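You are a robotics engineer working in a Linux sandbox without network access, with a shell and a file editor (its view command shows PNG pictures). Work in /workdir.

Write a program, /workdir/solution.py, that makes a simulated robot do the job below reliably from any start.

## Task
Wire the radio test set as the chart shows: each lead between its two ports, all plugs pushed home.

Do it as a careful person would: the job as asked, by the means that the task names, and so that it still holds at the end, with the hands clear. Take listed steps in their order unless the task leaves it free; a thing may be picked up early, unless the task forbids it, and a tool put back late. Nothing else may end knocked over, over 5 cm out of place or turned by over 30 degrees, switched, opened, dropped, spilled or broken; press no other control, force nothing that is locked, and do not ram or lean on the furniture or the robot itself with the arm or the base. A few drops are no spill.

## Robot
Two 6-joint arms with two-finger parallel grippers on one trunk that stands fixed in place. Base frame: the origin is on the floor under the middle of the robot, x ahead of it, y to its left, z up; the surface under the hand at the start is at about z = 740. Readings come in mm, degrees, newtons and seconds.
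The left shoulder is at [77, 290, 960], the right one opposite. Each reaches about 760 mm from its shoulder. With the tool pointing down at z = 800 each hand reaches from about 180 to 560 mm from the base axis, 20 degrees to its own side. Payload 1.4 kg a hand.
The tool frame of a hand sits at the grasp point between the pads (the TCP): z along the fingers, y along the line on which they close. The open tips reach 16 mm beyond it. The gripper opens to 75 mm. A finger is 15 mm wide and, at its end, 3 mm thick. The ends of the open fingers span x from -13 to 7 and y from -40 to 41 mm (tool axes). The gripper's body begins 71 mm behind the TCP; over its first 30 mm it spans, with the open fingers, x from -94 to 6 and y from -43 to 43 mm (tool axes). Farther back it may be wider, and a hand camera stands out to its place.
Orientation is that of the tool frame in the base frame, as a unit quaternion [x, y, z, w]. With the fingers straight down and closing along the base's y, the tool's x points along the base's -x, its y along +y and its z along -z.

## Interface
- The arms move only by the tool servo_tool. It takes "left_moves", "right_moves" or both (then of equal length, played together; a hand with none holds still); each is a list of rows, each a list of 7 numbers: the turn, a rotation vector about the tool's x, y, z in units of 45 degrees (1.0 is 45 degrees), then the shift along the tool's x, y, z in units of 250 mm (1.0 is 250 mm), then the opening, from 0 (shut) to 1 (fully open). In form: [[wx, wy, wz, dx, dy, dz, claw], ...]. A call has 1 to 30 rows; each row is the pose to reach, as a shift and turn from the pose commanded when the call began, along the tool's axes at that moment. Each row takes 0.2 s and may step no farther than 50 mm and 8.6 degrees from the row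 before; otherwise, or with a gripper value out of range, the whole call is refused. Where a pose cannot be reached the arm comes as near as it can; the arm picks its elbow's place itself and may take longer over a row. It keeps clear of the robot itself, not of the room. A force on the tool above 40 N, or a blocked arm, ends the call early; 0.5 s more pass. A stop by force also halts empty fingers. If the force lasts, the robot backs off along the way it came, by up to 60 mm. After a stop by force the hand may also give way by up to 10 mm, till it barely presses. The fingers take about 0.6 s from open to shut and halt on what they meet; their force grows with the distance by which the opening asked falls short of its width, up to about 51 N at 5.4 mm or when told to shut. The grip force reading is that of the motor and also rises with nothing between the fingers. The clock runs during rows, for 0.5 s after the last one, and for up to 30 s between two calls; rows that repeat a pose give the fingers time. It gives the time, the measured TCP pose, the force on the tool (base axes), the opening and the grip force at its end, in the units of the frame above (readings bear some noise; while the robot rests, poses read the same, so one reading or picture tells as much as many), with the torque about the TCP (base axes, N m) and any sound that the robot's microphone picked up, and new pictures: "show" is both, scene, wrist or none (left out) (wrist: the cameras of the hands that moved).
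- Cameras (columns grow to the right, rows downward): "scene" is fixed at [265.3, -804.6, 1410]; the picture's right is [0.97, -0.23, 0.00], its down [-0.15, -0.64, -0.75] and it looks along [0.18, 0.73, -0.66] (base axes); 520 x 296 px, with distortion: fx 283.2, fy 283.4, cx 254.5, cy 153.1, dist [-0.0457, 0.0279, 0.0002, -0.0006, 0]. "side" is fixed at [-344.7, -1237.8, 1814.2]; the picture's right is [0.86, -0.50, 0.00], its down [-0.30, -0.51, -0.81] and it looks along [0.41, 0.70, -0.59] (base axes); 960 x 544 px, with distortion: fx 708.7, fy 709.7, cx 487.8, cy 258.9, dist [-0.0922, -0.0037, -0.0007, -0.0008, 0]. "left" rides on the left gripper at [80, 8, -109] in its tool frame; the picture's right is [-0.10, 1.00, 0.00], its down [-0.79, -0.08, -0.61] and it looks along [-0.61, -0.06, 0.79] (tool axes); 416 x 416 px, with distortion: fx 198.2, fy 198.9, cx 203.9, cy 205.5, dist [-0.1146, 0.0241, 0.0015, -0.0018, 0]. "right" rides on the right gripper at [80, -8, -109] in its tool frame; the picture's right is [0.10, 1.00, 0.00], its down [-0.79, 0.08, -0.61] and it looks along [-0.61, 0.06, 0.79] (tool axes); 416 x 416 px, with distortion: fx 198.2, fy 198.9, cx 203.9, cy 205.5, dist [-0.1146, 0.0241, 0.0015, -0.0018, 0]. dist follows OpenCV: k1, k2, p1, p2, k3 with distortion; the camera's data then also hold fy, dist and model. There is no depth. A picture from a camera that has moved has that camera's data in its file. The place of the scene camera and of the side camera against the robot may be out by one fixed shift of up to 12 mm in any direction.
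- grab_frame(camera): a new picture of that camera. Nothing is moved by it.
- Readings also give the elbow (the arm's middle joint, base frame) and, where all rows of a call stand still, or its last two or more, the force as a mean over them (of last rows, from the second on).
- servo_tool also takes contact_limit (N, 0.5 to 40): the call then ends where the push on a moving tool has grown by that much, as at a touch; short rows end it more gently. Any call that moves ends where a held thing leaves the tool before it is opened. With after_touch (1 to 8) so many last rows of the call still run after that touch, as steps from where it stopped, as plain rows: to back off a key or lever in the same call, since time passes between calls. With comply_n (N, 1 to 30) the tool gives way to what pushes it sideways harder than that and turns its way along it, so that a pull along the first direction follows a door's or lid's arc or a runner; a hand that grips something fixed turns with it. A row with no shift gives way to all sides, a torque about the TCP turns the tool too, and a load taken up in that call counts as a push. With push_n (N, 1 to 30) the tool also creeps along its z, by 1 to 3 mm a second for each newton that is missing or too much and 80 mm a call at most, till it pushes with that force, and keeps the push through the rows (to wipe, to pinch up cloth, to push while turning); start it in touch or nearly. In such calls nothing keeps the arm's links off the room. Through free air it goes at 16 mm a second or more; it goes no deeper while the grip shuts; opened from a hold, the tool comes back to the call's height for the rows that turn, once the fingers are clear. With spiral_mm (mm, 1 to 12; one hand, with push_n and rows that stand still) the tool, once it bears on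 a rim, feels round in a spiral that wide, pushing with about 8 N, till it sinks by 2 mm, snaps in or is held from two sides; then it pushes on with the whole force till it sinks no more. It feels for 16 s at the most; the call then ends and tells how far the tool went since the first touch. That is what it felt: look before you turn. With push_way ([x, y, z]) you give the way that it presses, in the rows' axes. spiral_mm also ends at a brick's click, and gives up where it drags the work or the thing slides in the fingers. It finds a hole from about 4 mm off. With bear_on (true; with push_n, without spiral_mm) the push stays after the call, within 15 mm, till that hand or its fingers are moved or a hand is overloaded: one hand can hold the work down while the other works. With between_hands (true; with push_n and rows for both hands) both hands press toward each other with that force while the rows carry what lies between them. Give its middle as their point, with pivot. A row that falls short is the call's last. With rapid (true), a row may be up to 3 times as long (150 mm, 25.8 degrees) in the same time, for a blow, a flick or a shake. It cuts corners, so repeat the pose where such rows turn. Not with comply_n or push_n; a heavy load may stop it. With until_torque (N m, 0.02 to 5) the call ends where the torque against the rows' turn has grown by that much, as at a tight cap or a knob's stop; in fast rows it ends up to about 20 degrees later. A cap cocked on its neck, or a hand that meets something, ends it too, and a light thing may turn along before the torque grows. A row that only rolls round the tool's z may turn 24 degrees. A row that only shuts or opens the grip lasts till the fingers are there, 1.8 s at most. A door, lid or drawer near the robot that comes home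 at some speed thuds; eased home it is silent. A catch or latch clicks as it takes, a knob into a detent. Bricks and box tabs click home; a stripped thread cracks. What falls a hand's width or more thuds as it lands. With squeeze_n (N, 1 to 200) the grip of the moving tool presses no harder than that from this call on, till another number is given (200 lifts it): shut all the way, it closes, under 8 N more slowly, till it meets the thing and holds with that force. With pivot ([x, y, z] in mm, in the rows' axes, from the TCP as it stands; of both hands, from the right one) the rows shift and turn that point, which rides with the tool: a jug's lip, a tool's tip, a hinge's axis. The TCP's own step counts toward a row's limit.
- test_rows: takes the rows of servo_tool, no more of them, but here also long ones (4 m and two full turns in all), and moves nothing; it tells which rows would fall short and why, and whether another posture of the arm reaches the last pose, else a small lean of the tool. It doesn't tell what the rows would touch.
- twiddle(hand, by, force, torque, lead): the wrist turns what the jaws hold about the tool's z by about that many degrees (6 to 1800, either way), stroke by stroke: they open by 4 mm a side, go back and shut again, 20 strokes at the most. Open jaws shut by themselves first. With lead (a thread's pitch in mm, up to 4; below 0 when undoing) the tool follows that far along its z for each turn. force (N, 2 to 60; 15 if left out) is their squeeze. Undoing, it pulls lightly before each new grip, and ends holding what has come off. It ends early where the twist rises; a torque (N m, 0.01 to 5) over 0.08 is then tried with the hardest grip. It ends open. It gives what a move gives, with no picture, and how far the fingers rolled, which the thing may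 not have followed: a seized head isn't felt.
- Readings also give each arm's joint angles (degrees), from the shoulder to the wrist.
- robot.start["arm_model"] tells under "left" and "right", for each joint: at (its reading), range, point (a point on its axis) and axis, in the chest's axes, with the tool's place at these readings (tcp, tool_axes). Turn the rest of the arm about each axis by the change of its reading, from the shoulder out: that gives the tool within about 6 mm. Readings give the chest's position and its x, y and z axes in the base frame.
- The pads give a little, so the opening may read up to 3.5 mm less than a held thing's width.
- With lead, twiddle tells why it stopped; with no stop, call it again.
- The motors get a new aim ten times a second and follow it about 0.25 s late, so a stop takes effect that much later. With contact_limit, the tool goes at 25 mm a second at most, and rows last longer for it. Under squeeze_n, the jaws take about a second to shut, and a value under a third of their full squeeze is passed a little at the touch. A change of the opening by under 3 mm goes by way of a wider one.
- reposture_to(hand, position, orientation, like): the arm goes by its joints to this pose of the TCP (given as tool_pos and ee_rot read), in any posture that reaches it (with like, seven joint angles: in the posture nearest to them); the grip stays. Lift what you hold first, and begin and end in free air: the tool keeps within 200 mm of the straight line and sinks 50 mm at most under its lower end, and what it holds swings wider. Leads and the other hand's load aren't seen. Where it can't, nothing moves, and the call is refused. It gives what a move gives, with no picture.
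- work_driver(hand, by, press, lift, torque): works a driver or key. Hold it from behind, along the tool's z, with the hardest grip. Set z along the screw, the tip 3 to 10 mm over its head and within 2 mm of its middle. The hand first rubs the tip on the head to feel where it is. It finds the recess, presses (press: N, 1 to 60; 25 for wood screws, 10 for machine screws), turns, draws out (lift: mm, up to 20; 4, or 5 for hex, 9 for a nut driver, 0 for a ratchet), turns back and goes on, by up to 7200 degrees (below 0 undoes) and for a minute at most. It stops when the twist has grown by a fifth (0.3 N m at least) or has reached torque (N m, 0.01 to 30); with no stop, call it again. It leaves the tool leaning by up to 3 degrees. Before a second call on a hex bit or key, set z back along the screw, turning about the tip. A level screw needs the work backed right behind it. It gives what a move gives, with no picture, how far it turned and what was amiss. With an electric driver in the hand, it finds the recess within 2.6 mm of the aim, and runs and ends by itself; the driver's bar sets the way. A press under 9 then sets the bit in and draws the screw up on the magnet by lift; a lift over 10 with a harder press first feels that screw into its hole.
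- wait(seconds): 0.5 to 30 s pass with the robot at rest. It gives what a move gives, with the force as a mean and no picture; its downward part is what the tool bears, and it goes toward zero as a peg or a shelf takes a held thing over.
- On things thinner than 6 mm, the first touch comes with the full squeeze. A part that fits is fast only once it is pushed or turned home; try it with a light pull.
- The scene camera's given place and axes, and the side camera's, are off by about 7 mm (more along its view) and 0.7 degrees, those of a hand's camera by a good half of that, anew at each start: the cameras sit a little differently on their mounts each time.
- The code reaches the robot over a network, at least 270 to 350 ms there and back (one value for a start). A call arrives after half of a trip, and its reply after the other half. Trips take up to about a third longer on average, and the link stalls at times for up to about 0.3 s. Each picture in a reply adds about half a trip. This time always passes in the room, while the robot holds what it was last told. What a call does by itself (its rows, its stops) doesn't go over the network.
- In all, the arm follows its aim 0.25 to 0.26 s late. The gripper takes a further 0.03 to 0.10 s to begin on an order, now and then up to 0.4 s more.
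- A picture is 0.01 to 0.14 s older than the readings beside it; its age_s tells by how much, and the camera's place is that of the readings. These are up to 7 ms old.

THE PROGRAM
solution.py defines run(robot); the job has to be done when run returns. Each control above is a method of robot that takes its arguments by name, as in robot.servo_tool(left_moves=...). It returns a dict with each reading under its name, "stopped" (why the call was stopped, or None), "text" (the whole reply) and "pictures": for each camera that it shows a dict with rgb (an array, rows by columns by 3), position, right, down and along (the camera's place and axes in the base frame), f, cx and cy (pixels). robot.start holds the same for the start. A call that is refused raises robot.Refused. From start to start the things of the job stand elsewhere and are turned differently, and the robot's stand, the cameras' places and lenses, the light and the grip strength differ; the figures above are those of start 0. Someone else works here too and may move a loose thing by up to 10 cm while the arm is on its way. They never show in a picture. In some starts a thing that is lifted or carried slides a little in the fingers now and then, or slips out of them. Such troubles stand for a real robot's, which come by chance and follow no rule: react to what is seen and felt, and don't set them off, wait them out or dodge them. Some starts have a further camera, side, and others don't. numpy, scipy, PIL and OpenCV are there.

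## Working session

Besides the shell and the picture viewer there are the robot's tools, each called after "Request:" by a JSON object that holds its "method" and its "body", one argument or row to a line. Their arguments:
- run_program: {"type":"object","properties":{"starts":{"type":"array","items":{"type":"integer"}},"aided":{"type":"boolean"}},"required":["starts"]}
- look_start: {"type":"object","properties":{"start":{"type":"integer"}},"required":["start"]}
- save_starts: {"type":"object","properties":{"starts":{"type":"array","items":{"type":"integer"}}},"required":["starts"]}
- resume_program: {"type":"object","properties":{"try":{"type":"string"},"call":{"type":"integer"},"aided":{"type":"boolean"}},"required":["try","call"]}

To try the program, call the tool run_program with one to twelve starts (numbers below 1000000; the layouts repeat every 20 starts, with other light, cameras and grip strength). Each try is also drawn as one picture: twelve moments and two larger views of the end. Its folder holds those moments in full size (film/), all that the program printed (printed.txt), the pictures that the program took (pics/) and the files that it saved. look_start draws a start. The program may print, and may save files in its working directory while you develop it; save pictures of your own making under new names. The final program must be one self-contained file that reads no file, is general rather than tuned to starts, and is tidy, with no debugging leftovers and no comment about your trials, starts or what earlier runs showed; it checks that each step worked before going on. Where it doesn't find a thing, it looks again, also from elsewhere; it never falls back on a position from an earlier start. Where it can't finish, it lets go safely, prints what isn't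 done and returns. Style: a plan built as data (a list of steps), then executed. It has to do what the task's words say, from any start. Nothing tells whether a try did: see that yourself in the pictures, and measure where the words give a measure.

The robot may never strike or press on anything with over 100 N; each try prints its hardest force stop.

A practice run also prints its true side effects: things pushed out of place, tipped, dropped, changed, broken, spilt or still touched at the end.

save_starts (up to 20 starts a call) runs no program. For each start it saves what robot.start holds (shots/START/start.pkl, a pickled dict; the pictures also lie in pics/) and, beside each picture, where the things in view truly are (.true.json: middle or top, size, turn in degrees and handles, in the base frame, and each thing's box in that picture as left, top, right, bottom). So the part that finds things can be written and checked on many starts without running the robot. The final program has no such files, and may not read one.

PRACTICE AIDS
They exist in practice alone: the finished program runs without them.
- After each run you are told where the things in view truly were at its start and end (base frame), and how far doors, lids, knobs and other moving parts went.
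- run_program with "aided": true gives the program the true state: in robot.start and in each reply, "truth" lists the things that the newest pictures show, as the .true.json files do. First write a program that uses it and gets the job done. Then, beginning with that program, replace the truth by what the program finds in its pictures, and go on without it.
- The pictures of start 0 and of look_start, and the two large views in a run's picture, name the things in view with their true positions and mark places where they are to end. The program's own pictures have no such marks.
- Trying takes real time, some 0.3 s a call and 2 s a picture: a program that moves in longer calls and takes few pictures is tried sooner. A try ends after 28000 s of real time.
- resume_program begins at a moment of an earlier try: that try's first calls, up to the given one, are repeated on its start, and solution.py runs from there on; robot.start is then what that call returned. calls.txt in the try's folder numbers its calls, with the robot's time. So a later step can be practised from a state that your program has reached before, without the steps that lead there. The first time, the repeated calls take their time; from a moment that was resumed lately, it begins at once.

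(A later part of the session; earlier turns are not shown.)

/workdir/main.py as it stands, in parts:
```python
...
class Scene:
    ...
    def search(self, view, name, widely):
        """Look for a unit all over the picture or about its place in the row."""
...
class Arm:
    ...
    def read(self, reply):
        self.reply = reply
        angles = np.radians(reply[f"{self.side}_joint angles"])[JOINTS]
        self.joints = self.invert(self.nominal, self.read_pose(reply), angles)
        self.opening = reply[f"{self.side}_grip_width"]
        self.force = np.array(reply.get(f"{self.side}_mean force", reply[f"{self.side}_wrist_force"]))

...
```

```bash
cd /workdir && cat src/3_arm.py
```

```text
# ------------------------------------------------------------------ where things and hands really are

JOINTS = [0, 1, 3, 4, 5, 6]
# An arm's errors, usual value and spread: joint zeros, sag under gravity and gear play (rad),
# the hand against its wrist and the arm's foot against the floor (mm and rad).
ERROR_USUAL = np.r_[np.zeros(6), np.radians([.3, .3, 2.5, .8]), np.radians([-.13, -.11, -.05]),
                    np.zeros(6), 0, 0, -3, np.radians([.2, -1.1])]
ERROR_SPREAD = np.r_[np.radians([1, 1, 1, 2.5, 2, 1.5]), np.radians([.7, .5, 1, 1]), np.radians([.05] * 3),
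                     6, 3, 8, np.radians([1, 1, 2]), 12, 4, 5, np.radians([.4, .5])]
WOBBLE = np.r_[.5, .5, .35, np.radians([.15] * 3)]    # what these leave unexplained in one picture


class Scene:
    """A running estimate of the two arms' errors and the three units' places."""

    def __init__(self):
        n = len(ERROR_USUAL)
        self.slot = {"left": slice(0, n), "right": slice(n, 2 * n)}
        self.slot.update({name: slice(2 * n + 3 * k, 2 * n + 3 * k + 3) for k, name in enumerate(UNITS)})
        self.state = np.r_[ERROR_USUAL, ERROR_USUAL, np.zeros(9)]
        self.knowledge = np.diag(np.r_[ERROR_SPREAD, ERROR_SPREAD, [30, 30, 5] * 3] ** -2.0)
        self.found = []
        self.plugged = set()
        self.popped = False     # whether a plug was heard to come out

    def face(self, name):
        return face_pose(self.state[self.slot[name]])

    def port(self, port):
        name, label = port
        return self.face(name) @ pose((0, UNITS[name].offset(label), PORT_HEIGHT))

    def room(self, points):
        """How far points lie in front of the row of units."""
        room = np.full(len(points), 1000.0)
        for name in self.found:
            local = carry(inverse(self.face(name)), points)
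            room = np.minimum(room, np.maximum(-local[:, 0], np.abs(local[:, 1]) - UNITS[name].width / 2))
        return room

    def on_mat(self, points):
        x, y, _ = carry(inverse(self.expected("switch")), points).T
        return (self.room(points) > 3) & (points[:, 0] > 150) & (x < 70) & (np.abs(y) < 650)

    def mark_units(self, view):
        slices = [carry(self.face(name), edges(box((x, x + 50), (-unit.width / 2, unit.width / 2), (1, unit.height))))
                  for name, unit in UNITS.items() if name in self.found for x in (0, 50, 100)]
        view.units = view.silhouette(slices)

    def clearance(self, points):
        """How far points keep from the units and from the plugs in them."""
        least = 1000.0
        for name in self.found:
            unit, local = UNITS[name], carry(inverse(self.face(name)), points)
            boxes = [((0, -unit.width / 2, 0), (260, unit.width / 2, unit.height)), *unit.fittings]
            boxes += [((-45, unit.offset(label) - 8, 22), (0, unit.offset(label) + 8, 39))
                      for label in unit.ports if (name, label) in self.plugged]
            for low, high in boxes:
                beyond = np.maximum(np.array(low) - local, local - np.array(high))
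                least = min(least, (np.linalg.norm(np.maximum(beyond, 0), axis=1)
                                    + np.minimum(beyond.max(1), 0)).min())
        return least

    def explain(self, view, marks, noise):
        """The state, its certainty and the hand's wobble that go best with these marks."""
        arm, n = view.arm, len(self.state)
        start = np.r_[self.state, np.zeros(6)]
        prior = np.diag(np.r_[np.zeros(n), WOBBLE ** -2.0])
        prior[:n, :n] = self.knowledge
        names = np.array([name for name, _, _ in marks])
        points, seen = (np.array([mark[k] for mark in marks]) for k in (1, 2))
        own = self.slot[arm.side]
        state = start.copy()
        for tolerance in (30, 3, 1, .6):
            def camera_at(errors):
                return arm.camera(view.joints, view.slack, errors) @ nudge(state[n:])

            camera = camera_at(state[own])
            _, by_error = slopes(lambda e: twist_of(inverse(camera) @ camera_at(e)), state[own], ERROR_SPREAD / 1e3)
            slope, misses = np.zeros((len(marks), 2, n + 6)), np.zeros((len(marks), 2))
            for name in set(names):
                mine, slot = names == name, self.slot[name]
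                pixels, by = slopes(lambda v: view.project(carry(face_pose(v[6:]), points[mine]), camera @ nudge(v[:6])),
                                    np.r_[np.zeros(6), state[slot]], np.r_[TWIST_STEP, .01, .01, .01])
                misses[mine] = seen[mine] - pixels
                slope[mine, :, own], slope[mine, :, slot], slope[mine, :, n:] = \
                    by[..., :6] @ by_error, by[..., 6:], by[..., :6]
            weight = np.repeat(1 / (1 + (misses ** 2).sum(1) / (4 * noise * tolerance) ** 2) ** 2, 2) / noise ** 2
            slope = slope.reshape(-1, n + 6)
            knowledge = prior + (slope.T * weight) @ slope
            state += np.linalg.solve(knowledge, (slope.T * weight) @ misses.ravel() + prior @ (start - state))
        view.pose = camera_at(state[own])
        view.agreeing = list(names[np.linalg.norm(misses, axis=1) < 3 * noise])
        knowledge = knowledge[:n, :n] - knowledge[:n, n:] @ np.linalg.solve(knowledge[n:, n:], knowledge[n:, :n])
        return state[:n], knowledge, state[n:]

    def expected(self, name):
        """Where a unit's face should be, going by what has been found."""
        known = name if name in self.found else self.found[0]
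        return self.face(known) @ pose((0, UNITS[name].beside - UNITS[known].beside, 0))

    def search(self, view, name, widely):
        """Look for a unit all over the picture or about its place in the row."""
        if widely:
            xs, y, span = range(400, 660, 14), UNITS[name].beside - 20, 220
        else:
            x, y, _ = self.expected(name)[:3, 3]
            xs, span = x + np.arange(-42, 43, 14), 46
            ends = view.project(carry(self.expected(name), [(0, -70, 42), (0, 70, 42)]))
            if not view.inside(ends, 5).all() or np.linalg.norm(ends[0] - ends[1]) < 75:
                return
        tilts = [0] if view.arm.placed else np.arange(-7.5, 8, 2.5)
        match, place, marks = search_face(view, name, xs, y, span, tilts)
        if match < (.8 if widely else .65):
            return
        before = self.state.copy(), self.knowledge, list(self.found)
        if name not in self.found:
            self.state[self.slot[name]] = place
            self.found.append(name)
        self.state, self.knowledge, _ = self.explain(view, marks, 2.5)
        if len(find_marks(view, name, self.face(name), 7)) >= len(UNITS[name].ports) + 1:
            view.arm.placed = True
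        else:
            self.state, self.knowledge, self.found = before
            view.arm.predict(view)

    def learn(self, view, reaches):
        """Set the view's pose right by the lettering in it, and keep what that teaches."""
        learnt = None
        for reach in reaches:
            marks = [mark for name in self.found for mark in find_marks(view, name, self.face(name), reach)]
            if len(marks) >= 2:
                learnt = self.explain(view, marks, .25)
        if len(view.agreeing) >= 2:
            self.state, self.knowledge, view.arm.wobble = learnt
        else:
            view.arm.predict(view)


# ------------------------------------------------------------------ the arms

FRICTION = np.radians([.3, .95, .75, .8, .65, .5])      # by how much a joint trails its command
STIFFNESS = np.array([80, 80, 80, 10, 10, 10]) * 1e3    # N mm per radian
GEAR_PLAY = np.radians(.12)
MOST_BIAS = np.radians(1.2)


def meets_stand(hand, spare):
    x, y, z = carry(hand, HAND).T
    return ((x < 177 + spare) & (np.abs(y) < 465 + spare) & (z < 900)).any()


def line(start, end, pace, turn=6.0):
    """Poses along the straight way, at most so many millimetres and degrees apart."""
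    twist = twist_of(inverse(start) @ end)
    count = int(np.ceil(max(np.linalg.norm(twist[:3]) / pace, np.degrees(np.linalg.norm(twist[3:])) / turn, .01)))
    return [start @ nudge(twist * (k + 1) / count) for k in range(count)]


class Arm:
    """One arm. Goals and the tool's pose are true ones; joints and commands are as it reads them."""

    def __init__(self, robot, side, scene):
        self.robot, self.side, self.scene = robot, side, scene
        start = robot.start
        model = start["arm_model"][side]
        chest = pose(start["chest position"])
        chest[:3, :3] = Rotation.from_matrix(np.array(start["chest axes"]).T).as_matrix()
        self.points = carry(chest, np.array(model["point"])[JOINTS])
        self.axes = np.array(model["axis"])[JOINTS] @ chest[:3, :3].T
        self.axes /= np.linalg.norm(self.axes, axis=1, keepdims=True)
        self.limits = np.radians(model["range"])[JOINTS]
        self.command = self.home = np.radians(model["at"])[JOINTS]
        self.home_tool = self.read_pose(start)
        self.mount = inverse(self.home_tool) @ camera_pose(start["pictures"][side])
        self.tool_in_camera = inverse(self.mount)
        self.friction = FRICTION
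        self.bias = self.usual_bias = np.zeros(6)   # by how much the joints rest beside their commands
        self.slack = np.zeros(6)
        self.wobble = np.zeros(6)
        self.placed = False     # whether the lettering has told where the hand truly is
        self.adrift = False     # whether a stop has left the commanded pose uncertain
        self.claw = 75.0
        self.heard = ""
        self.read(start)

    def read_pose(self, reply):
        result = pose(reply[f"{self.side}_tool_pos"])
        result[:3, :3] = Rotation.from_quat(reply[f"{self.side}_ee_rot"]).as_matrix()
        return result

    def read(self, reply):
        self.reply = reply
        angles = np.radians(reply[f"{self.side}_joint angles"])[JOINTS]
        self.joints = self.invert(self.nominal, self.read_pose(reply), angles)
        self.opening = reply[f"{self.side}_grip_width"]
        self.force = np.array(reply.get(f"{self.side}_mean force", reply[f"{self.side}_wrist_force"]))

    # -- kinematics

    def chain(self, joints):
        """The tool's pose as the arm reckons it, and each joint's axis and a point on it."""
        frame, axes, points = np.eye(4), [], []
        for axis, point, angle in zip(self.axes, self.points, joints - self.home):
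            axes.append(frame[:3, :3] @ axis)
            points.append(carry(frame, point))
            turn = np.eye(4)
            turn[:3, :3] = cv2.Rodrigues(axis * angle)[0]
            turn[:3, 3] = point - turn[:3, :3] @ point
            frame = frame @ turn
        return frame @ self.home_tool, np.array(axes), np.array(points)

    def nominal(self, joints):
        return self.chain(joints)[0]

    def camera(self, joints, slack, errors):
        zeros, sag, play, hand, foot = np.split(errors, [6, 10, 13, 19])
        tool, axes, points = self.chain(joints)
        weight = carry(tool, (-45, 0, -150))
        loads = np.array([(weight + points[2] + points[3]) / 3, (weight + points[3]) / 2, weight, weight])
        arms = loads - points[1:5]
        true = joints + zeros
        true[1:5] += sag * (arms[:, 0] * axes[1:5, 1] - arms[:, 1] * axes[1:5, 0]) / 300
        true[[0, 4, 5]] += play * slack[[0, 4, 5]]
        stand = pose(self.points[0]) @ nudge(np.r_[foot, 0]) @ pose(-self.points[0])
        return stand @ self.nominal(true) @ nudge(hand) @ self.mount

    def true(self, joints):
        errors = self.scene.state[self.scene.slot[self.side]]
        return self.camera(joints, self.slack, errors) @ nudge(self.wobble) @ self.tool_in_camera

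    @property
    def tool(self):
        return self.true(self.joints)

    def invert(self, forward, goal, joints):
        for _ in range(25):
            tool = forward(joints)
            miss = np.r_[goal[:3, 3] - tool[:3, 3], twist_of(goal @ inverse(tool))[3:]]
            if np.abs(miss / TWIST_STEP).max() < 1:
                break
            _, axes, points = self.chain(joints)
            slope = np.c_[np.cross(axes, tool[:3, 3] - points) / 300, axes].T
            step = np.linalg.solve(slope.T @ slope + 1e-4 * np.eye(6), slope.T @ (miss / [300, 300, 300, 1, 1, 1]))
            joints = joints + step * min(1, .5 / np.abs(step).max())
        return joints

    def reaches(self, goal, spare=0.0):
        """Whether the arm gets to a goal clear of its limits and the robot's stand, with some millimetres to spare."""
        wrist = carry(goal, (-45, 0, -240)) - self.points[0]
        swing = np.arctan2(wrist[1], wrist[0])
        roll = np.radians(wrapped(heading(goal @ hand_pose()) - np.degrees(swing)))
        joints = self.invert(self.true, goal, np.array([-swing, .4, 2, 0, np.pi / 2, roll]))
        limits = self.limits + np.radians([[50, -75], [60, 0], [28, 0], [0, 0], [0, 0], [0, 0]])
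        margin = np.degrees(min((joints - limits[:, 0]).min(), (limits[:, 1] - joints).min()))
        return (gap(self.true(joints), goal) < 1 and margin > 5 + spare / 2
                and not meets_stand(self.nominal(joints), spare))

    # -- motion

    def send(self, commands, **options):
        """Command these joint angles, a row each. Tells whether the arm went through them all."""
        poses = [self.nominal(self.command)]
        for command in commands:
            poses += line(poses[-1], self.nominal(command), 48, 8.3)
        self.heard = ""
        while True:
            rows = [twist_of(inverse(poses[0]) @ each) for each in poses[1:31]]
            rows = [[*map(float, np.r_[row[3:] / np.radians(45), row[:3] / 250]), self.claw / 75] for row in rows]
            poses = poses[len(rows):]
            self.read(self.robot.servo_tool(**{f"{self.side}_moves": rows}, **(options if len(poses) == 1 else {})))
            self.heard += str(self.reply.get("heard", ""))
            self.scene.popped |= "pop" in self.heard
            if self.reply["stopped"] or "out of reach" in self.reply["text"]:
                self.command, self.adrift = self.joints, True
                note(self, "STOP", self.reply["text"].split("out of reach")[-1][:120] if "out of reach" in self.reply["text"] else "")  # dev
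                return False
            if len(poses) == 1:
                self.command = commands[-1]
                return True

    def anchor(self):
        """Command the present pose outright, since rows count from the commanded one."""
        command = self.joints + self.usual_bias
        goal = self.nominal(command)
        try:
            self.read(self.robot.reposture_to(hand=self.side, position=goal[:3, 3].tolist(),
                                              orientation=Rotation.from_matrix(goal[:3, :3]).as_quat().tolist(),
                                              like=list(self.reply[f"{self.side}_joint angles"])))
        except self.robot.Refused:
            note(self, "ANCHOR refused")  # dev
            return
        self.command, self.bias, self.adrift = command, self.usual_bias, bool(self.reply["stopped"])

    def follow(self, goals, rest=2, pushes=None, touch=False, idle=0.0, **options):
        """Pass through goals, leading each joint by its friction and by what it yields to a push.

        A joint that would turn by less than idle degrees is left as it is.
        """
        if self.adrift:
            self.anchor()
        path = [self.joints]
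        for goal in goals:
            path.append(self.invert(self.true, goal, path[-1]))
        path = np.where(np.ptp(path, axis=0) < np.radians(idle), path[0], path)
        far = np.abs(path[-1] - path[0]).max() > .15
        if far:
            self.bias = self.usual_bias
        lead = before = np.clip(self.command - self.joints - self.bias, -self.friction, self.friction)
        slack, commands = self.slack, []
        for k, (joints, step) in enumerate(zip(path[1:], np.diff(path, axis=0))):
            lead = np.clip(lead + 12 * step, -self.friction, self.friction)
            slack = np.clip(slack + step / GEAR_PLAY, -1, 1)
            commands.append(joints + self.bias + lead)
            if pushes is not None:
                tool, axes, points = self.chain(joints)
                commands[-1] += np.cross(axes, tool[:3, 3] - points) @ pushes[k] / STIFFNESS
        whole = self.send(commands + commands[-1:] * rest, **options)
        moved = self.joints - path[0]
        self.slack = np.where(np.abs(moved) > 4 * GEAR_PLAY, slack, np.clip(self.slack + moved / GEAR_PLAY, -1, 1))
        if rest > 1 and not (touch or self.adrift) and np.abs(path[-1] - self.joints).max() < .035:
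            self.learn_friction(path[-1] - self.joints, lead, far | (lead * before < 0))
        return whole

    def learn_friction(self, short, lead, turned):
        """Learn from how far the joints fell short at the end of a free move."""
        driven = np.where(np.abs(lead) > .9 * self.friction, np.sign(lead), 0)
        lag = short * driven * turned
        self.friction = np.clip(self.friction + np.where(lag > 0, .1, .18) * lag, .5 * FRICTION, 2 * FRICTION)
        trail = self.command - self.joints - self.bias
        explained = np.where(driven, driven * self.friction, np.clip(trail, -self.friction, self.friction))
        self.bias = np.clip(self.bias + trail - explained, -MOST_BIAS, MOST_BIAS)
        self.usual_bias = .85 * self.usual_bias + .15 * self.bias

    def move(self, *goals, pace=32.0, **options):
        """Go straight from goal to goal, and ease into the last."""
        poses = [self.tool]
        for goal in goals:
            poses += line(poses[-1], goal, pace)
        last = twist_of(inverse(poses[-1]) @ poses[-2])
        easing = [poses[-1] @ nudge(last * share) for share in (.4, .12)] if gap(*poses[-2:]) > 5 else []
        return self.follow(poses[1:-1] + easing + poses[-1:], **options)

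    def creep(self, goal, point, pace=5.0, **options):
        """Bring a point of the tool to its goal near by, sparing joints that would have to turn back."""
        wanted = self.invert(self.true, goal, self.joints) - self.joints
        tool, axes, points = self.chain(self.joints)
        effect = np.c_[np.cross(axes, carry(tool, point) - points), 50 * axes].T
        trail = (self.command - self.joints - self.bias) / self.friction
        plans = []
        for moving in product((0, 1), repeat=6):
            step = np.linalg.lstsq(effect * moving, effect @ wanted, rcond=None)[0]
            doubt = np.where(np.sign(step) * trail > .9, .08, .45) * self.friction * moving
            plans.append((np.sum((effect @ (step - wanted)) ** 2) + np.sum((effect * doubt) ** 2), step))
        step = min(plans, key=lambda plan: plan[0])[1]
        count = int(np.linalg.norm(effect @ step) / pace) + 1
        return self.follow([self.true(self.joints + step * (k + 1) / count) for k in range(count)], **options)

    def settle(self, goal, point, tolerance, pace=5.0):
        """Creep on till a point of the tool is within a tolerance (ahead, to the left, up) of its goal."""
        for _ in range(4):
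            if (np.abs(self.miss(goal, point)) < tolerance).all() or not self.creep(goal, point, pace):
                break

    def miss(self, goal, point):
        """By how much a point of the tool is off its goal: ahead, to the left and up."""
        return (carry(self.tool, point) - carry(goal, point)) @ pose(yaw=heading(goal @ hand_pose()))[:3, :3]

    def grip(self, opening):
        self.claw = float(opening)
        return self.send([self.command] * 2)

    # -- sight

    def picture(self):
        if self.side not in self.reply.get("pictures", {}):
            self.send([self.command], show="wrist")
        view = View(self.reply["pictures"][self.side])
        view.joints = self.invert(self.nominal, view.pose @ inverse(self.mount), self.joints)
        view.arm, view.slack, view.opening = self, self.slack, self.opening
        return view

    def predict(self, view):
        """Give a view the pose that the readings lead one to expect."""
        self.wobble = np.zeros(6)
        view.pose = self.camera(view.joints, view.slack, self.scene.state[self.scene.slot[self.side]])
        view.mark_hand(self.tool_in_camera, view.opening)
        view.agreeing = []

    def look(self):
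        """The newest picture, with its true pose."""
        view = self.picture()
        self.predict(view)
        self.scene.learn(view, (6,))
        self.scene.mark_units(view)
        return view
```

```bash
cd /workdir && cat dev/n.py dev/odd.py dev/multi.py dev/notes.py dev/resume.py dev/snap.py; ls runs/022_start25; ls dev v | head -80
```

```text
"""n.py RUN a b [word ...]: notes of the calls a..b, without those words"""
import sys
run,a,b=sys.argv[1],int(sys.argv[2]),int(sys.argv[3])
for l in open(f'/workdir/runs/{run}/notes.txt'):
    w=l.split()
    if w[0].isdigit() and a<=int(w[0])<=b and not any(x in w[:5] for x in sys.argv[4:]): print(l.rstrip()[:170])
"""odd.py RUNPREFIX [starts] : only the grasps that are not plain successes"""
import subprocess,sys,glob,re
runs=sorted(glob.glob(f'/workdir/runs/{sys.argv[1]}_start*'),key=lambda p:int(p.split('start')[-1]))
for r in runs:
    n=r.split('/')[-1]
    if len(sys.argv)>2 and n.split('start')[1] not in sys.argv[2:]: continue
    L=subprocess.run([sys.executable,'/workdir/dev/brief.py',n],capture_output=True,text=True).stdout.split('\n')
    steps=[]
    for l in L:
        if l.startswith('=='): steps.append([l])
        elif l and steps: steps[-1].append(l)
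    print('#',n,'grasps',sum(len(s)-1 for s in steps),'clears',sum(s[0].startswith('== clear') and len(s)>1 for s in steps))
    for s in steps:
        h=s[0]
        if 'inspect' in h:
            v=re.findall(r'(\w{3})(-?[\d.]+)/(\S+)/(\S+)',h); bad=[' '.join(x) for x in v if float(x[1])<.45 or abs(float(x[2]))>1.2 or abs(float(x[3]))>4.5]
            if bad or len(v)!=12 or len(s)>1 or '{' in h: print('inspect',len(v),bad,re.findall('{.*?}| SNAP| x',h),s[1:])
            continue
        if len(s)==1 and '{' not in h: continue
        if len(s)==2 and '{' not in s[1] and 'STOP' not in s[1] and (re.search(r's1\d\.\d$',s[1]) and 'clear' in h or 'SNAP' in s[1] and ' x' not in s[1] and s[1].count(' p[')==1): continue
        print(h[3:]); print('\n'.join(re.sub(r' d\[[^]]*\]( s)',r'\1',x) for x in s[1:]))
"""multi.py PREFIX out start:call[,call..] ... [crop= s= c=]"""
import sys; sys.path.insert(0,'/workdir/dev')
from pics import *
pre,out=sys.argv[1:3]; crop=None; sc=1; cols=4; ims=[]
for a in sys.argv[3:]:
    if a.startswith('crop='): crop=list(map(int,a[5:].split(',')))
    elif a.startswith('s='): sc=float(a[2:])
    elif a.startswith('c='): cols=int(a[2:])
for a in sys.argv[3:]:
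    if ':' not in a: continue
    s,ks=a.split(':'); _,log=load(f'{pre}_start{s}')
    for k in map(int,ks.split(',')):
        for n,p in log[k-1][2].get('pictures',{}).items():
            im=p['rgb'][::-1,::-1]
            if crop: im=im[crop[1]:crop[3],crop[0]:crop[2]]
            ims.append(label(cv2.resize(im,None,fx=sc,fy=sc,interpolation=cv2.INTER_CUBIC),f'{s}:{k}'))
save(ims,out,min(cols,len(ims)))

# ---- development only: notes
np.set_printoptions(precision=1, suppress=True, linewidth=250, legacy="1.25")
NOTES = []
def rel(a, b):
    t = twist_of(inverse(a) @ b); return np.r_[t[:3], np.degrees(t[3:])]
def brief(p):
    return (round(p[0, 3]), round(p[1, 3]), round(heading(p)))
def note(arm, *what):
    text = " ".join(map(str, what))
    if arm is not None:
        r = arm.reply
        near = [(x['name'][:3], *map(int, x['centre']), int(x['yaw'] + 90), x.get('tilt')) for x in r.get('truth', []) if 'plug' in x['name']
                and np.linalg.norm(np.array(x['centre']) - arm.tool[:3, 3]) < 45]
        text = f"{getattr(arm.robot, 'count', lambda: 0)()} {r['clock']:.0f}s {arm.side[0]} {text} f{arm.force.round()} {(r.get('stopped') or '')[:70]} {near or ''}"
    NOTES.append(" ".join(text.split()).replace("[ ", "["))
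    if SHOW: print(NOTES[-1])
    else:
        with open("notes.txt", "a") as f: f.write(NOTES[-1] + "\n")
SHOW = False

_Job = Job
class Job(_Job):
    def __init__(self, robot):
        import pickle
        S = pickle.load(open('/workdir/v/snap.pkl', 'rb'))
        init = Arm.__init__
        def restored(a, robot, side, scene):
            a.__dict__.update(S[side]); a.robot, a.scene, a.reply = robot, scene, robot.start
        Arm.__init__ = restored
        _Job.__init__(self, robot)
        self.scene.__dict__.update(S['scene'])
    def take_stock(self): return True
SURVEY = []
"""snap.py RUN CALL: the scene and arms just after that call -> /workdir/v/snap.pkl"""
import sys,os; sys.path.insert(0,'/workdir/dev')
from replay import *
os.chdir('/tmp'); k=int(sys.argv[2])
m,rb,arms,out,views=states(sys.argv[1],[k]); pickle.dump(out[k],open('/workdir/v/snap.pkl','wb')); print(out[k]['scene']['plugged'])
calls.txt
film
film.png
log.pkl
main.py
notes.txt
pics
printed.txt
solution.py
dev:
an1.py
an2.py
an3.py
arcs.py
ba0.py
ba1.py
ba2.py
ba3.py
base.py
brief.py
col0.py
col1.py
dims.py
e1.py
e2.py
e3.py
edit.py
evalh.py
evals.py
evalv.py
fing.py
fr0.py
fr1.py
fr2.py
fr3.py
geo0.py
geo1.py
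hist.py
k0.py
lay.py
mont.py
multi.py
n.py
notes.py
odd.py
offline.py
pics.py
plug0.py
poses.py
probes.py
reach.py
replay.py
resume.py
seats.py
snap.py
t1.py
t_reach.py
t_repost.py
trace.py
track.py
views.py
vis0.py
wrap.py
wrench.py
x1.py
x2.py
x3.py
x4.py
x5.py
x5h.py
x6.py
x7.py
x8.py
xhead.py
y1.py

v:
003_start0_ba.pkl
003_start0_search.pkl
003_start2_ba.pkl
003_start2_search.pkl
a.png
a0.png
a2.png
b.png
fr_005_start0.pkl
job.py
main_v5.py
out.png
```

```bash
cd /workdir && python dev/odd.py 022 | cut -c1-170 | head -150
```

```text
# 022_start21 grasps 19 clears 1
red switch A
  26 99s L[.53,('again',.0)] L[.62] [(351,18,-78)] l body 0 4 0 0 c112 w593->(405,18,-78) h0.47 s14.4
  37 127s L[.67] [(407,24,-80)] l body 0 18 0 3.5 c190 w358->(407,96,-80) h0.49 s12.9
  48 157s L[.73] [(409,98,-68)] l work 0 c71 h0.37 s14.4 i0.26/0.7 p[2.3,1.3,0.6] SNAP
black switch DC
  71 221s L[.83,.82] [(370,-249,17),(346,-167,16)] r body 0 18 0 0 c66 w0->(364,-185,16) h0.87 s14.4
  81 244s L[.84,.81] [(364,-182,13),(370,-250,16)] r work 0 c0 h0.88 s14.0 i0.44/-1.0 p[3.5,0.1,-1.3] SNAP
blue analyser RX
  151 437s'again',.0)] L[.63,.55] L[.54] [(382,315,65)] l cable 1 33 0 0 c156 w457->(400,279,65) h0.67 s1.6
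  163 467s L[.82,.73] [(397,281,69)] l work 0 c0 h0.76 s14.4 i0.49/-2.0 p[1.8,0.4,-2.2] SNAP
orange chamber MAIN
  217 613s L[.47,('again',.0)] L[.47] [(385,-295,-68)] r cable 1 33 0 0 c131 w320->(403,-223,0) h0.56 s1.2
  228 642s L[.71,.7] [(395,-241,-36)] r work 0 c0 h0.66 s14.4 i0.58/-1.3 p[2.5,-0.2,-1.2] SNAP
inspect 12 ['blu 0.77 1.4 -1.4'] ["{PRESS blue ('analyser', 'RX') 14.0 [0.9 -0.9 -0.6] f[-0. 0. 2.]}", ' x'] ['FAILED']
# 022_start22 grasps 21 clears 3
yellow analyser LAN
  39 94s L[.7] [(389,58,23)] l work 0 c0 h0.66 s14.5 i0.41/-0.8 p[-1.5,0.4,-4.4] x i0.45/-0.8 p[0.2,-2.3,-4.2] x i0.45/-0.4 p[3.4,0.9,-1.5] SNAP
white chamber AUX
  142 411s L[.86,.85] [(457,-202,-13),(440,-257,1)] r work 0 c0 h0.88 s14.3 i0.32/2.1 p[1.3,1.2,-4.5] x SNAP
blue switch B
  168 485s L[.93,.92] [(457,253,13),(487,287,4)] l body 0 33 0 0 c97 w0->(421,235,13) h0.9 s14.3
  177 481s L[.93,.9] [(419,235,13),(487,287,2)] r work 0 c0 h0.87 s14.5 i0.44/-0.0 p[1.8,-0.6,-1.,] SNAP
blue analyser RX
  197 575s'again',.0)] L[.89,.78] L[.77] [(422,148,71)] l cable 0 4 0 0 c543 w281->(332,94,-36) h0.0 s2.0
  208 606s L[.89,('again',.02)] L[.91] [(396,100,15)] l work 35 c237 h0.85 s14.3 i0.53/-1.6 p[1.8,0.,-0.5] SNAP
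orange switch C
  223 648sin',.0)] L[.61,.57] L[.57,.53] [(393,-402,-8),(333,-484,-16)] r cable 2 18 0 0 c150 w183->(375,-294,-8) h0.0 s2.2
  234 674s L[.68,.48] [(375,-296,-4),(336,-482,141)] r work 0 c79 h0.62 s14.3 i0.42/-1.5 p[2.6,-0.5,0.4] SNAP
inspect 11 ['whi 0.75 2.8 -2.9'] ["{PRESS white ('chamber', 'AUX') 14.1 [1.4 0.9 0.8] f[-1. -1. 2.]}", ' x'] ['FAILED']
yellow analyser LAN
  275 790s L[.49] [(452,139,31)] l cable 4 33 0 0 c202 w450->(452,175,31) h0.28 s1.8
  284 812s L[.72] [(455,160,35)] l work 0 c79 h0.69 s14.3 i0.42/-0.8 p[3.6,0.8,-3.,] SNAP
# 022_start24 grasps 19 clears 4
red switch A
  147 414s L[.61,('again',.0)] L[.66] [(401,-88,-65)] r cable 0 18 0 0 c120 w314->(401,-52,-65) h0.73 s2.7
  156 408s L[.87] [(402,-55,-65)] l work 0 c0 h0.49 s14.4 i0.39/-2.7 p[1.9,0.6,-2.2] SNAP
orange switch C
  184 512s L[.68,.56] [(343,-547,-20),(367,-421,-14)] r cable 1 18 0 0 c132 w186->(367,-457,-14) h0.0 s1.9
  193 532s L[.74,.65] [(365,-461,-25),(343,-547,-22)] r work 0 c0 h0.6 s14.4 i0.4/-1.1 p[3.,0.5,0.2] SNAP
inspect 12 ['whi 0.74 1.8 0.5'] ["{PRESS white ('switch', 'D') 14.4 [-0.1 0.5 0.4] f[-1. -0. 2.]}", ' x'] ['FAILED']
inspect 12 ['whi 0.74 1.5 0.1'] [] []
# 022_start25 grasps 58 clears 3
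black chamber DC
  28 98s L[.67,.66] [(470,-275,11)] r cable 0 48 0 0 c144 w0->(416,-311,11) h0.62 s1.9
  37 124s L[.81,.38] [(416,-314,-3)] r work 0 c0 h0.86 s14.4 i0.46/-0.5 p[2.6,0.6,-1.,] SNAP
clear blue switch B yellow red
  96 281s L[.84,.75] [(300,218,33),(346,146,32)] l cable 4 33 180 0 c245 w0->(292,182,32) h0.67 s1.5
red analyser TX
  131 378s L[.84,.83] [(403,-42,8),(355,6,4)] l body 7 18 0 0 c107 w59->(391,6,4) h0.79 s14.4
  142 402s L[.89,.82] [(391,4,4),(403,-42,12)] l work 0 c0 h0.62 s14.4 i0.5/-0.5 p[2.1,0.7,-0.2] SNAP
blue analyser RX
  164 465s L[.82,.78] [(301,220,13),(324,171,23)] l body 0 4 0 0 c96 w27->(355,292,13) h0.83 s14.4
  173 487s L[.83,.69] [(354,293,17),(325,172,18)] l body 0 4 0 0 c96 w22->(372,311,17) h0.86 s14.4
  182 507s L[.85,.65] [(371,311,19),(325,176,8)] l work 0 c7 h0.77 s14.4 i0.53/-0.8 p[3.,0.8,-0.,] SNAP
blue switch B
  194 539s L[.8] [(325,175,10)] l cable 0 4 0 0 c218 w106->(343,283,10) h0.72 s1.9
  203 561s L[.78] [(351,255,4)] l body -7 33 0 0 c145 w97->(369,327,4) h0.78 s14.4
  213 587s8,.53,('again',.0)] L[.75,.64] [(378,267,44)] l cable 3 18 0 0 c209 w610->(378,303,-22) h0.0 s2.2
  222 612s L[.68,.54] [(370,270,4)] l cable 0 18 0 0 c218 w236->(388,342,4) h0.79 s2.2
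  233 639sL[.62,('again',.0)] L[.69,.56] [(383,288,44)] l cable 0 4 0 0 c248 w295->(383,306,-22) h0.78 s1.9 {WEDGED 1.5 f[-0. -0. -1.]}
  247 277s L[.81,.51,.36] [(377,274,56)] r work 35 c543 h0.43 s14.1 i0.23/-1.2
  265 738s,-.0)] L[.4,.36,('again',.55)] [(367,193,82)] l cable 5 48 0 0 c464 w1119->(367,265,-41) h0.42 s1.5 {STOP , approached as far as the arm can: row 12 (row 12: th
FAILED
inspect 9 ['blu 0.89 0.7 -4.6'] ["{PRESS blue ('analyser', 'RX') 14.4 [-0.6 0.1 -0.5] f[-1. -0. 2.]}", ' x'] ['FAILED']
yellow analyser LAN
  319 880s L[.62,.35,.35] [(427,278,119)] l body 0 48 180 0 c268 w47->(409,296,119) h0.3 s14.4
  329 907s L[.63] [(405,289,123)] l cable 0 4 0 0 c146 w0->(387,289,0) h0.6 s2.2
  338 936s L[.65] [(385,312,46)] l work 0 c1 h0.38 s14.4 i0.38/0.8 p[2.9,0.,-0.2] SNAP
yellow switch LAN
  354 982s L[] L[] L[] L[.42] L[.33] [(360,177,-15)] l cable 2 18 0 0 c168 w357->(396,285,-15) h0.0 s1.9
  366 1020sagain',.13)] L[] L[.64] L[.51] [(380,210,-42)] l body 7 18 0 0 c576 w752->(398,138,21) h0.23 s14.4
  379 1053sin',.25)] L[.39] L[.52] L[.43] [(406,136,-12)] l cable 1 18 0 0 c257 w260->(424,100,-12) h0.44 s2.6 {WEDGED 1.9 f[-0. -0. -1.]}
  392 1082s L[.5] [(414,101,-31)] l work 0 c47 h0.2 s14.4 i0.29/-2.0 p[2.5,0.5,-0.4] SNAP
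blue switch B {DRAW OUT (316, 161, 69) (310, 108, -111) f[-3. 2. -2.]} d[2.1,1.1,2.9] s0.0 {DRAW OUT (321, 158, -110) (310, 106, 70) f[2. -0. -0.]} d[0.6,-0.5,-0.9] s1.9 
FAILED
blue switch B
  435 1265s] L[.55,.51,.33] L[.47] L[.48] [(345,182,136)] l cable 1 4 180 0 c573 w875->(327,74,6) h0.49 s2.6
  445 1174s L[('again',.0)] L[.88] [(411,116,14)] r work 0 c134 h0.74 s14.4 i0.32/0.4 p[1.,1.9,-1.1] SNAP
inspect 10 ['red 0.69 1.9 3.', 'red 0.82 1.4 5.2'] ["{PRESS red ('switch', 'A') 14.4 [-1.4 1.2 -0.2] f[-2. 2. 1.]}", ' x', "{PRESS red ('analyser', 'TX') 14.4 [0.4 -0.2 0
yellow analyser LAN
FAILED
yellow switch LAN
FAILED
yellow analyser LAN
FAILED
inspect 10 [] [] ['FAILED']
yellow switch LAN
FAILED
yellow analyser LAN
FAILED
yellow switch LAN
FAILED
inspect 10 [] [] ['FAILED']
yellow switch LAN
FAILED
yellow analyser LAN
FAILED
yellow switch LAN
FAILED
inspect 10 [] [] ['FAILED']
yellow switch LAN
FAILED
yellow analyser LAN
FAILED
yellow switch LAN
FAILED
inspect 10 [] [] ['FAILED']
yellow switch LAN
FAILED
yellow analyser LAN
FAILED
yellow switch LAN
FAILED
inspect 10 [] [] ['FAILED']
# 022_start27 grasps 21 clears 2
take_stock
FAILED
black chamber DC
  28 96s L[.74] [(446,-194,-20)] r work 0 c0 h0.86 s14.2 i0.4/-1.0 p[2.7,3.3,-4.,] x i0.36/0.1 p[3.1,-0.6,-1.,] SNAP
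white chamber AUX
  47 145s L[.84,.8] [(451,19,32),(502,-51,34)] r body 7 48 0 0 c104 w0->(466,-51,-17) h0.76 s14.5
  56 169s L[.81,.81] [(451,20,12),(470,-51,8)] r work 0 c0 h0.83 s14.5 i0.51/-1.6 p[2.2,-0.2,-1.,] SNAP
blue analyser RX
  142 409s L[.71,('again',.0)] L[.86] [(447,360,75)] l body 0 18 0 0 c84 w69->(447,360,-38) h0.81 s14.5
  155 442s L[.91] [(447,355,6)] l work 0 c0 h0.77 s14.5 i0.68/-0.6 p[2.4,-0.3,0.5] SNAP
yellow analyser LAN
  168 477s3,.49,('again',.0)] L[.61,.59] [(474,236,-15),(464,217,4)] l cable 4 33 0 0 c165 w849->(420,344,-15) h0.18 s2.0
  177 500s L[.7,.69] [(463,218,-17),(421,337,-16)] l work 0 c1 h0.71 s14.5 i0.53/0.2 p[2.1,0.,-1.1] SNAP
orange chamber MAIN
  216 603s L[.49,('again',.0)] L[.51] [(390,-272,-80)] r cable 4 33 0 0 c153 w174->(444,-182,0) h0.0 s1.4
  228 635s L[.62,('again',.0)] L[.56] [(393,-252,-85)] r cable 4 48 0 0 c196 w261->(447,-180,0) h0.53 s1.4
  240 671s L[.49,('again',.0)] L[.53] [(395,-253,-86)] r body 7 18 0 0 c270 w244->(359,-235,0) h0.66 s14.5
  252 705s L[.59] [(360,-233,-62)] r work 0 c0 h0.49 s14.5 i0.55/-2.5 p[2.5,0.2,-0.2] SNAP
# 022_start31 grasps 24 clears 2
yellow switch LAN
  90 270s L[.5,('again',.0)] L[.46] [(433,-10,-72)] l cable 1 33 0 0 c238 w1040->(433,62,-72) h0.37 s1.4
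  100 310s L[.68] [(428,63,-66)] l body 7 18 0 0 c107 w682->(446,45,33) h0.43 s14.4 {WEDGED 14.4 f[0. 0. -2.]}
  113 346s L[.66] [(477,64,8)] l work 0 c0 h0.46 s14.4 i0.39/0.3 p[1.4,1.6,-4.3] x i0.38/0.3 p[1.6,-4.3,-1.5] x i0.38/0.2 p[2.9,0.7,-0.9] SNAP
red analyser TX
  138 412s L[.76,.62,('again',.0)] L[.7] [(438,90,37),(414,-131,-24)] l cable 0 18 0 0 c182 w629->(456,36,37) h0.79 s1.9
  147 436s L[.86,.74] [(462,31,21),(414,-131,-27)] l work 0 c0 h0.63 s14.4 i0.49/-0.3 p[4.2,-0.1,-0.4] SNAP
red switch A
  160 474s L[.69,('again',.0)] L[.76] [(436,-50,-76)] r body 0 4 0 0 c94 w103->(364,-14,39) h0.73 s14.6
  171 505s L[.77,('again',.12)] [(389,-51,-18)] r work 0 c0 h0.48 s14.4 i0.44/-3.9 p[1.4,0.6,-3.2] SNAP
clear black chamber DC orange
  185 540s L[.79,.78] [(450,-345,6),(440,-260,6)] r cable 3 33 0 0 c163 w0->(468,-453,6) h0.7 s1.0
orange switch C
  196 566s L[.68,.6] [(429,-467,-30),(405,-505,-13)] r body 7 18 0 0 c94 w125->(411,-413,-30) h0.66 s14.4
  205 588s L[.66,.6] [(412,-419,-22),(405,-505,-13)] r work 0 c0 h0.63 s14.4 i0.43/-2.5 p[2.2,-0.8,-1.4] SNAP
```

```bash
cd /workdir && python dev/n.py 022_start25 160 270 down hover shut "in" standoff ready | cut -c1-150; python dev/multi.py 022 out 25:164,194,203,213,222,233,247,265 c=4
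```

```text
160 454s l probe [2.6 0.4 -0.8] f[-6. 3. 2.]
161 458s l push snap [-1. -0. 0. 0.4 0.3 -0.3] f[-4. 2. 1.]
164 465s l locate 5 [0.82, 0.78] [(301, 220, 13), (324, 171, 23)] f[2. -1. -0.]
164 465s l grip left ('body 0', 4, 0, 0) 54 96 work 27 (355, 292, 13) f[2. -1. -0.]
173 487s l locate 2 [0.83, 0.69] [(354, 293, 17), (325, 172, 18)] f[0. 0. -2.]
173 487s l grip left ('body 0', 4, 0, 0) 50 96 work 22 (372, 311, 17) f[0. 0. -2.]
182 507s l locate 2 [0.85, 0.65] [(371, 311, 19), (325, 176, 8)] f[3. 0. -0.]
182 507s l grip left ('work', 0) 7 7 work 7 False f[3. 0. -0.]
190 527s l probe [3. 0.8 -0. ] f[-9. 1. 6.]
191 531s l push snap [-0.7 0.1 0.2 0.2 0.1 -0.3] f[-8. 0. 7.]
194 539s l locate 5 [0.8] [(325, 175, 10)] f[-3. 1. 0.]
194 539s l grip left ('cable 0', 4, 0, 0) 140 218 work 106 (343, 283, 10) f[-3. 1. 0.]
203 561s l locate 2 [0.78] [(351, 255, 4)] f[-3. 0. -0.]
203 561s l grip left ('body -7', 33, 0, 0) 69 145 work 97 (369, 327, 4) f[-3. 0. -0.]
212 584s l locate 0 [0.58, 0.53, ('again', 0.0)] [(378, 268, 42)] f[-3. -0. 0.]
213 587s l locate 2 [0.75, 0.64] [(378, 267, 44)] f[-3. 1. 0.]
213 587s l grip left ('cable 3', 18, 0, 0) 115 209 work 610 (378, 303, -22) f[-3. 1. 0.]
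222 612s l locate 0 [0.68, 0.54] [(370, 270, 4)] f[-3. 0. 0.]
222 612s l grip left ('cable 0', 18, 0, 0) 87 218 work 236 (388, 342, 4) f[-3. 0. 0.]
232 636s l locate 0 [0.62, ('again', 0.0)] [(383, 289, 44)] f[-3. -0. 0.]
233 639s l locate 0 [0.69, 0.56] [(383, 288, 44)] f[2. 0. -0.]
233 639s l grip left ('cable 0', 4, 0, 0) 107 248 work 295 (383, 306, -22) f[2. 0. -0.]
242 666s l WEDGED 1.5 f[-0. -0. -1.]
247 676s l locate 2 [0.81, 0.51, 0.36] [(377, 274, 56)] f[-3. 0. -0.]
247 277s r grip right ('work', 35) 543 543 work 543 False f[-1. 1. -1.]
264 736s l locate 5 [0.67, ('again', -0.0)] [(367, 191, 84)] f[-3. 0. 1.]
265 738s l locate 9 [0.4, 0.36, ('again', 0.55)] [(367, 193, 82)] f[-3. 1. 0.]
265 738s l grip left ('cable 5', 48, 0, 0) 281 464 work 1119 (367, 265, -41) f[-3. 1. 0.]
```

View /workdir/v/out.png

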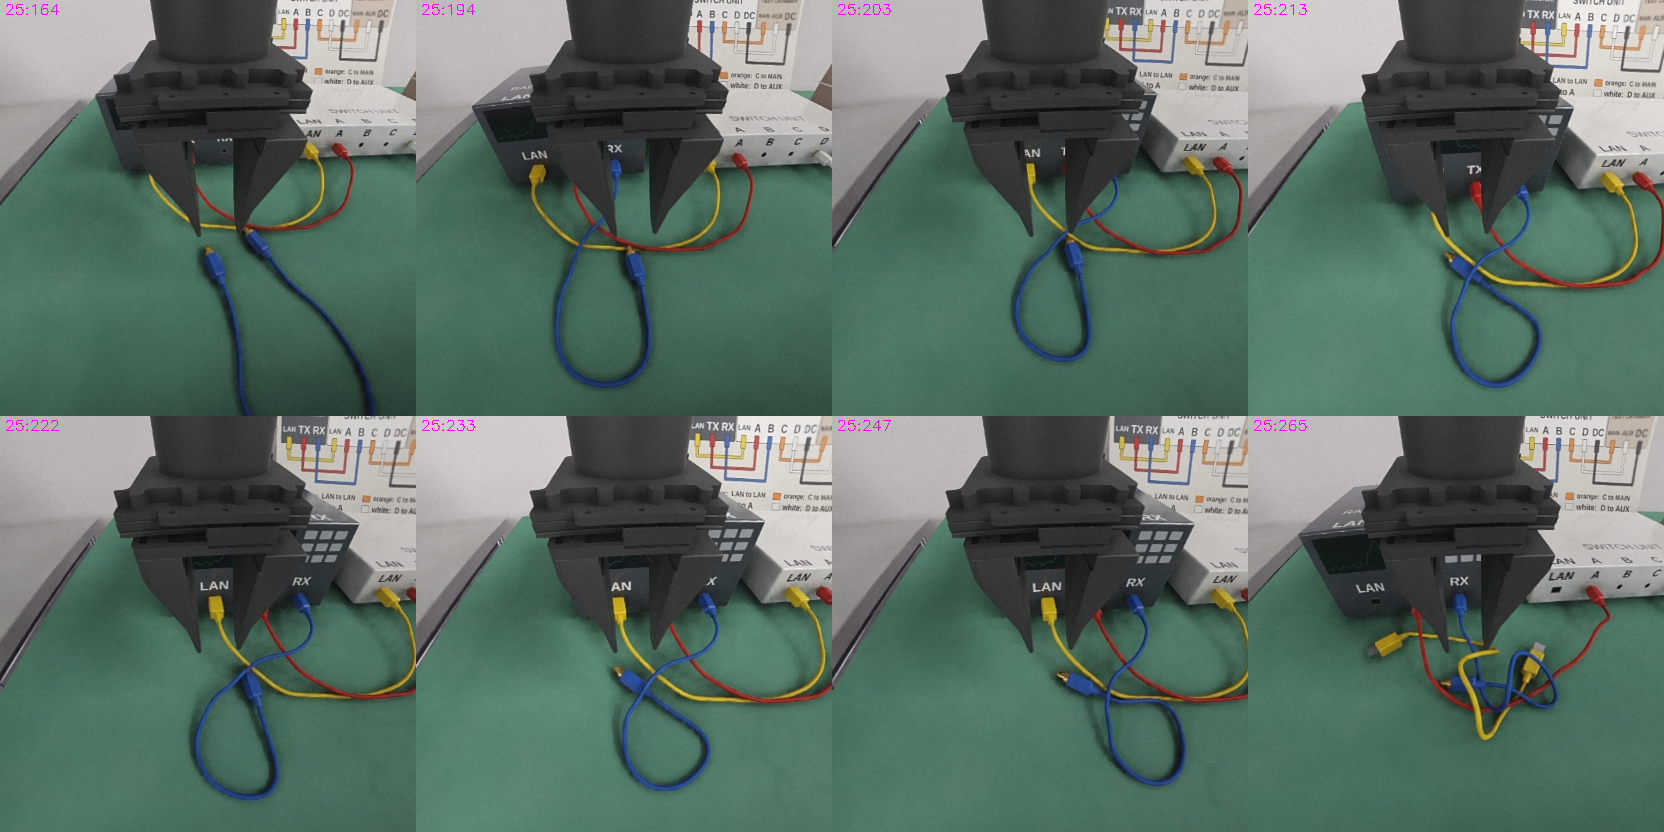

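```bash
cd /workdir && cat > dev/stag.py <<'E'
"""stag.py PREFIX... : staging moves: wanted and got, in the frame of the plug before"""
import sys,glob,re,numpy as np
rows=[]
for pre in sys.argv[1:]:
  for r in sorted(glob.glob(f'/workdir/runs/{pre}_start*')):
    L=open(r+'/notes.txt').read().split('\n'); last=None
    for i,l in enumerate(L):
        if ' locate ' in l: last=[tuple(map(int,m)) for m in re.findall(r'\((-?\d+), (-?\d+), (-?\d+)\)',l)]
        m=re.search(r"grip \w+ \('(body|cable) (-?\d+)', (\d+), (\d+).*work \d+ \((-?\d+), (-?\d+), (-?\d+)\)",l)
        if m and last:
            want=np.array(list(map(int,m.groups()[4:]))); nxt=None; ok=False
            for x in L[i+1:]:
                if ' shut ' in x: ok=True
                if x.startswith('==') : nxt=None; break
                if ' locate ' in x: nxt=[tuple(map(int,m)) for m in re.findall(r'\((-?\d+), (-?\d+), (-?\d+)\)',x)]
                if ' grip ' in x: break
            if not (nxt and ok): continue
            a=min(last,key=lambda p:np.hypot(*(np.array(p[:2])-want[:2]))) if len(last)>1 else last[0]
            if len(last)>1:
                still=[p for p in last if any(np.hypot(p[0]-q[0],p[1]-q[1])<6 for q in nxt)]
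                if len(still)==1: a=[p for p in last if p not in still][0]
            b=min(nxt,key=lambda p:np.hypot(*(np.array(p[:2])-want[:2])))
            t=np.radians(a[2]); R=np.array([[np.cos(t),np.sin(t)],[-np.sin(t),np.cos(t)]])
            w=lambda d:(d+180)%360-180
            rows.append((m[1],int(m[2]),r.split('/')[-1][1:].replace('_start',':'),l.split()[0],(R@(want[:2]-a[:2])).round().astype(int),w(want[2]-a[2]),(R@(np.array(b[:2])-a[:2])).round().astype(int),w(b[2]-a[2])))
for x in sorted(rows,key=lambda x:(x[0],x[1])):
    print(x[0][0],x[1],x[2],x[3],'want',*x[4],x[5],'got',*x[6],x[7],'miss',round(np.hypot(*(x[4]-x[6]))))
E
python dev/stag.py 020 022 | column -c 200
```

```text
bash: column: command not found
```

```bash
cd /workdir && python dev/stag.py 019 020 022 | paste - - 
```

```text
Traceback (most recent call last):
  File "/workdir/dev/stag.py", line 6, in <module>
    L=open(r+'/notes.txt').read().split('\n'); last=None
      ~~~~^^^^^^^^^^^^^^^^
FileNotFoundError: [Errno 2] No such file or directory: '/workdir/runs/019_start16/notes.txt'
```

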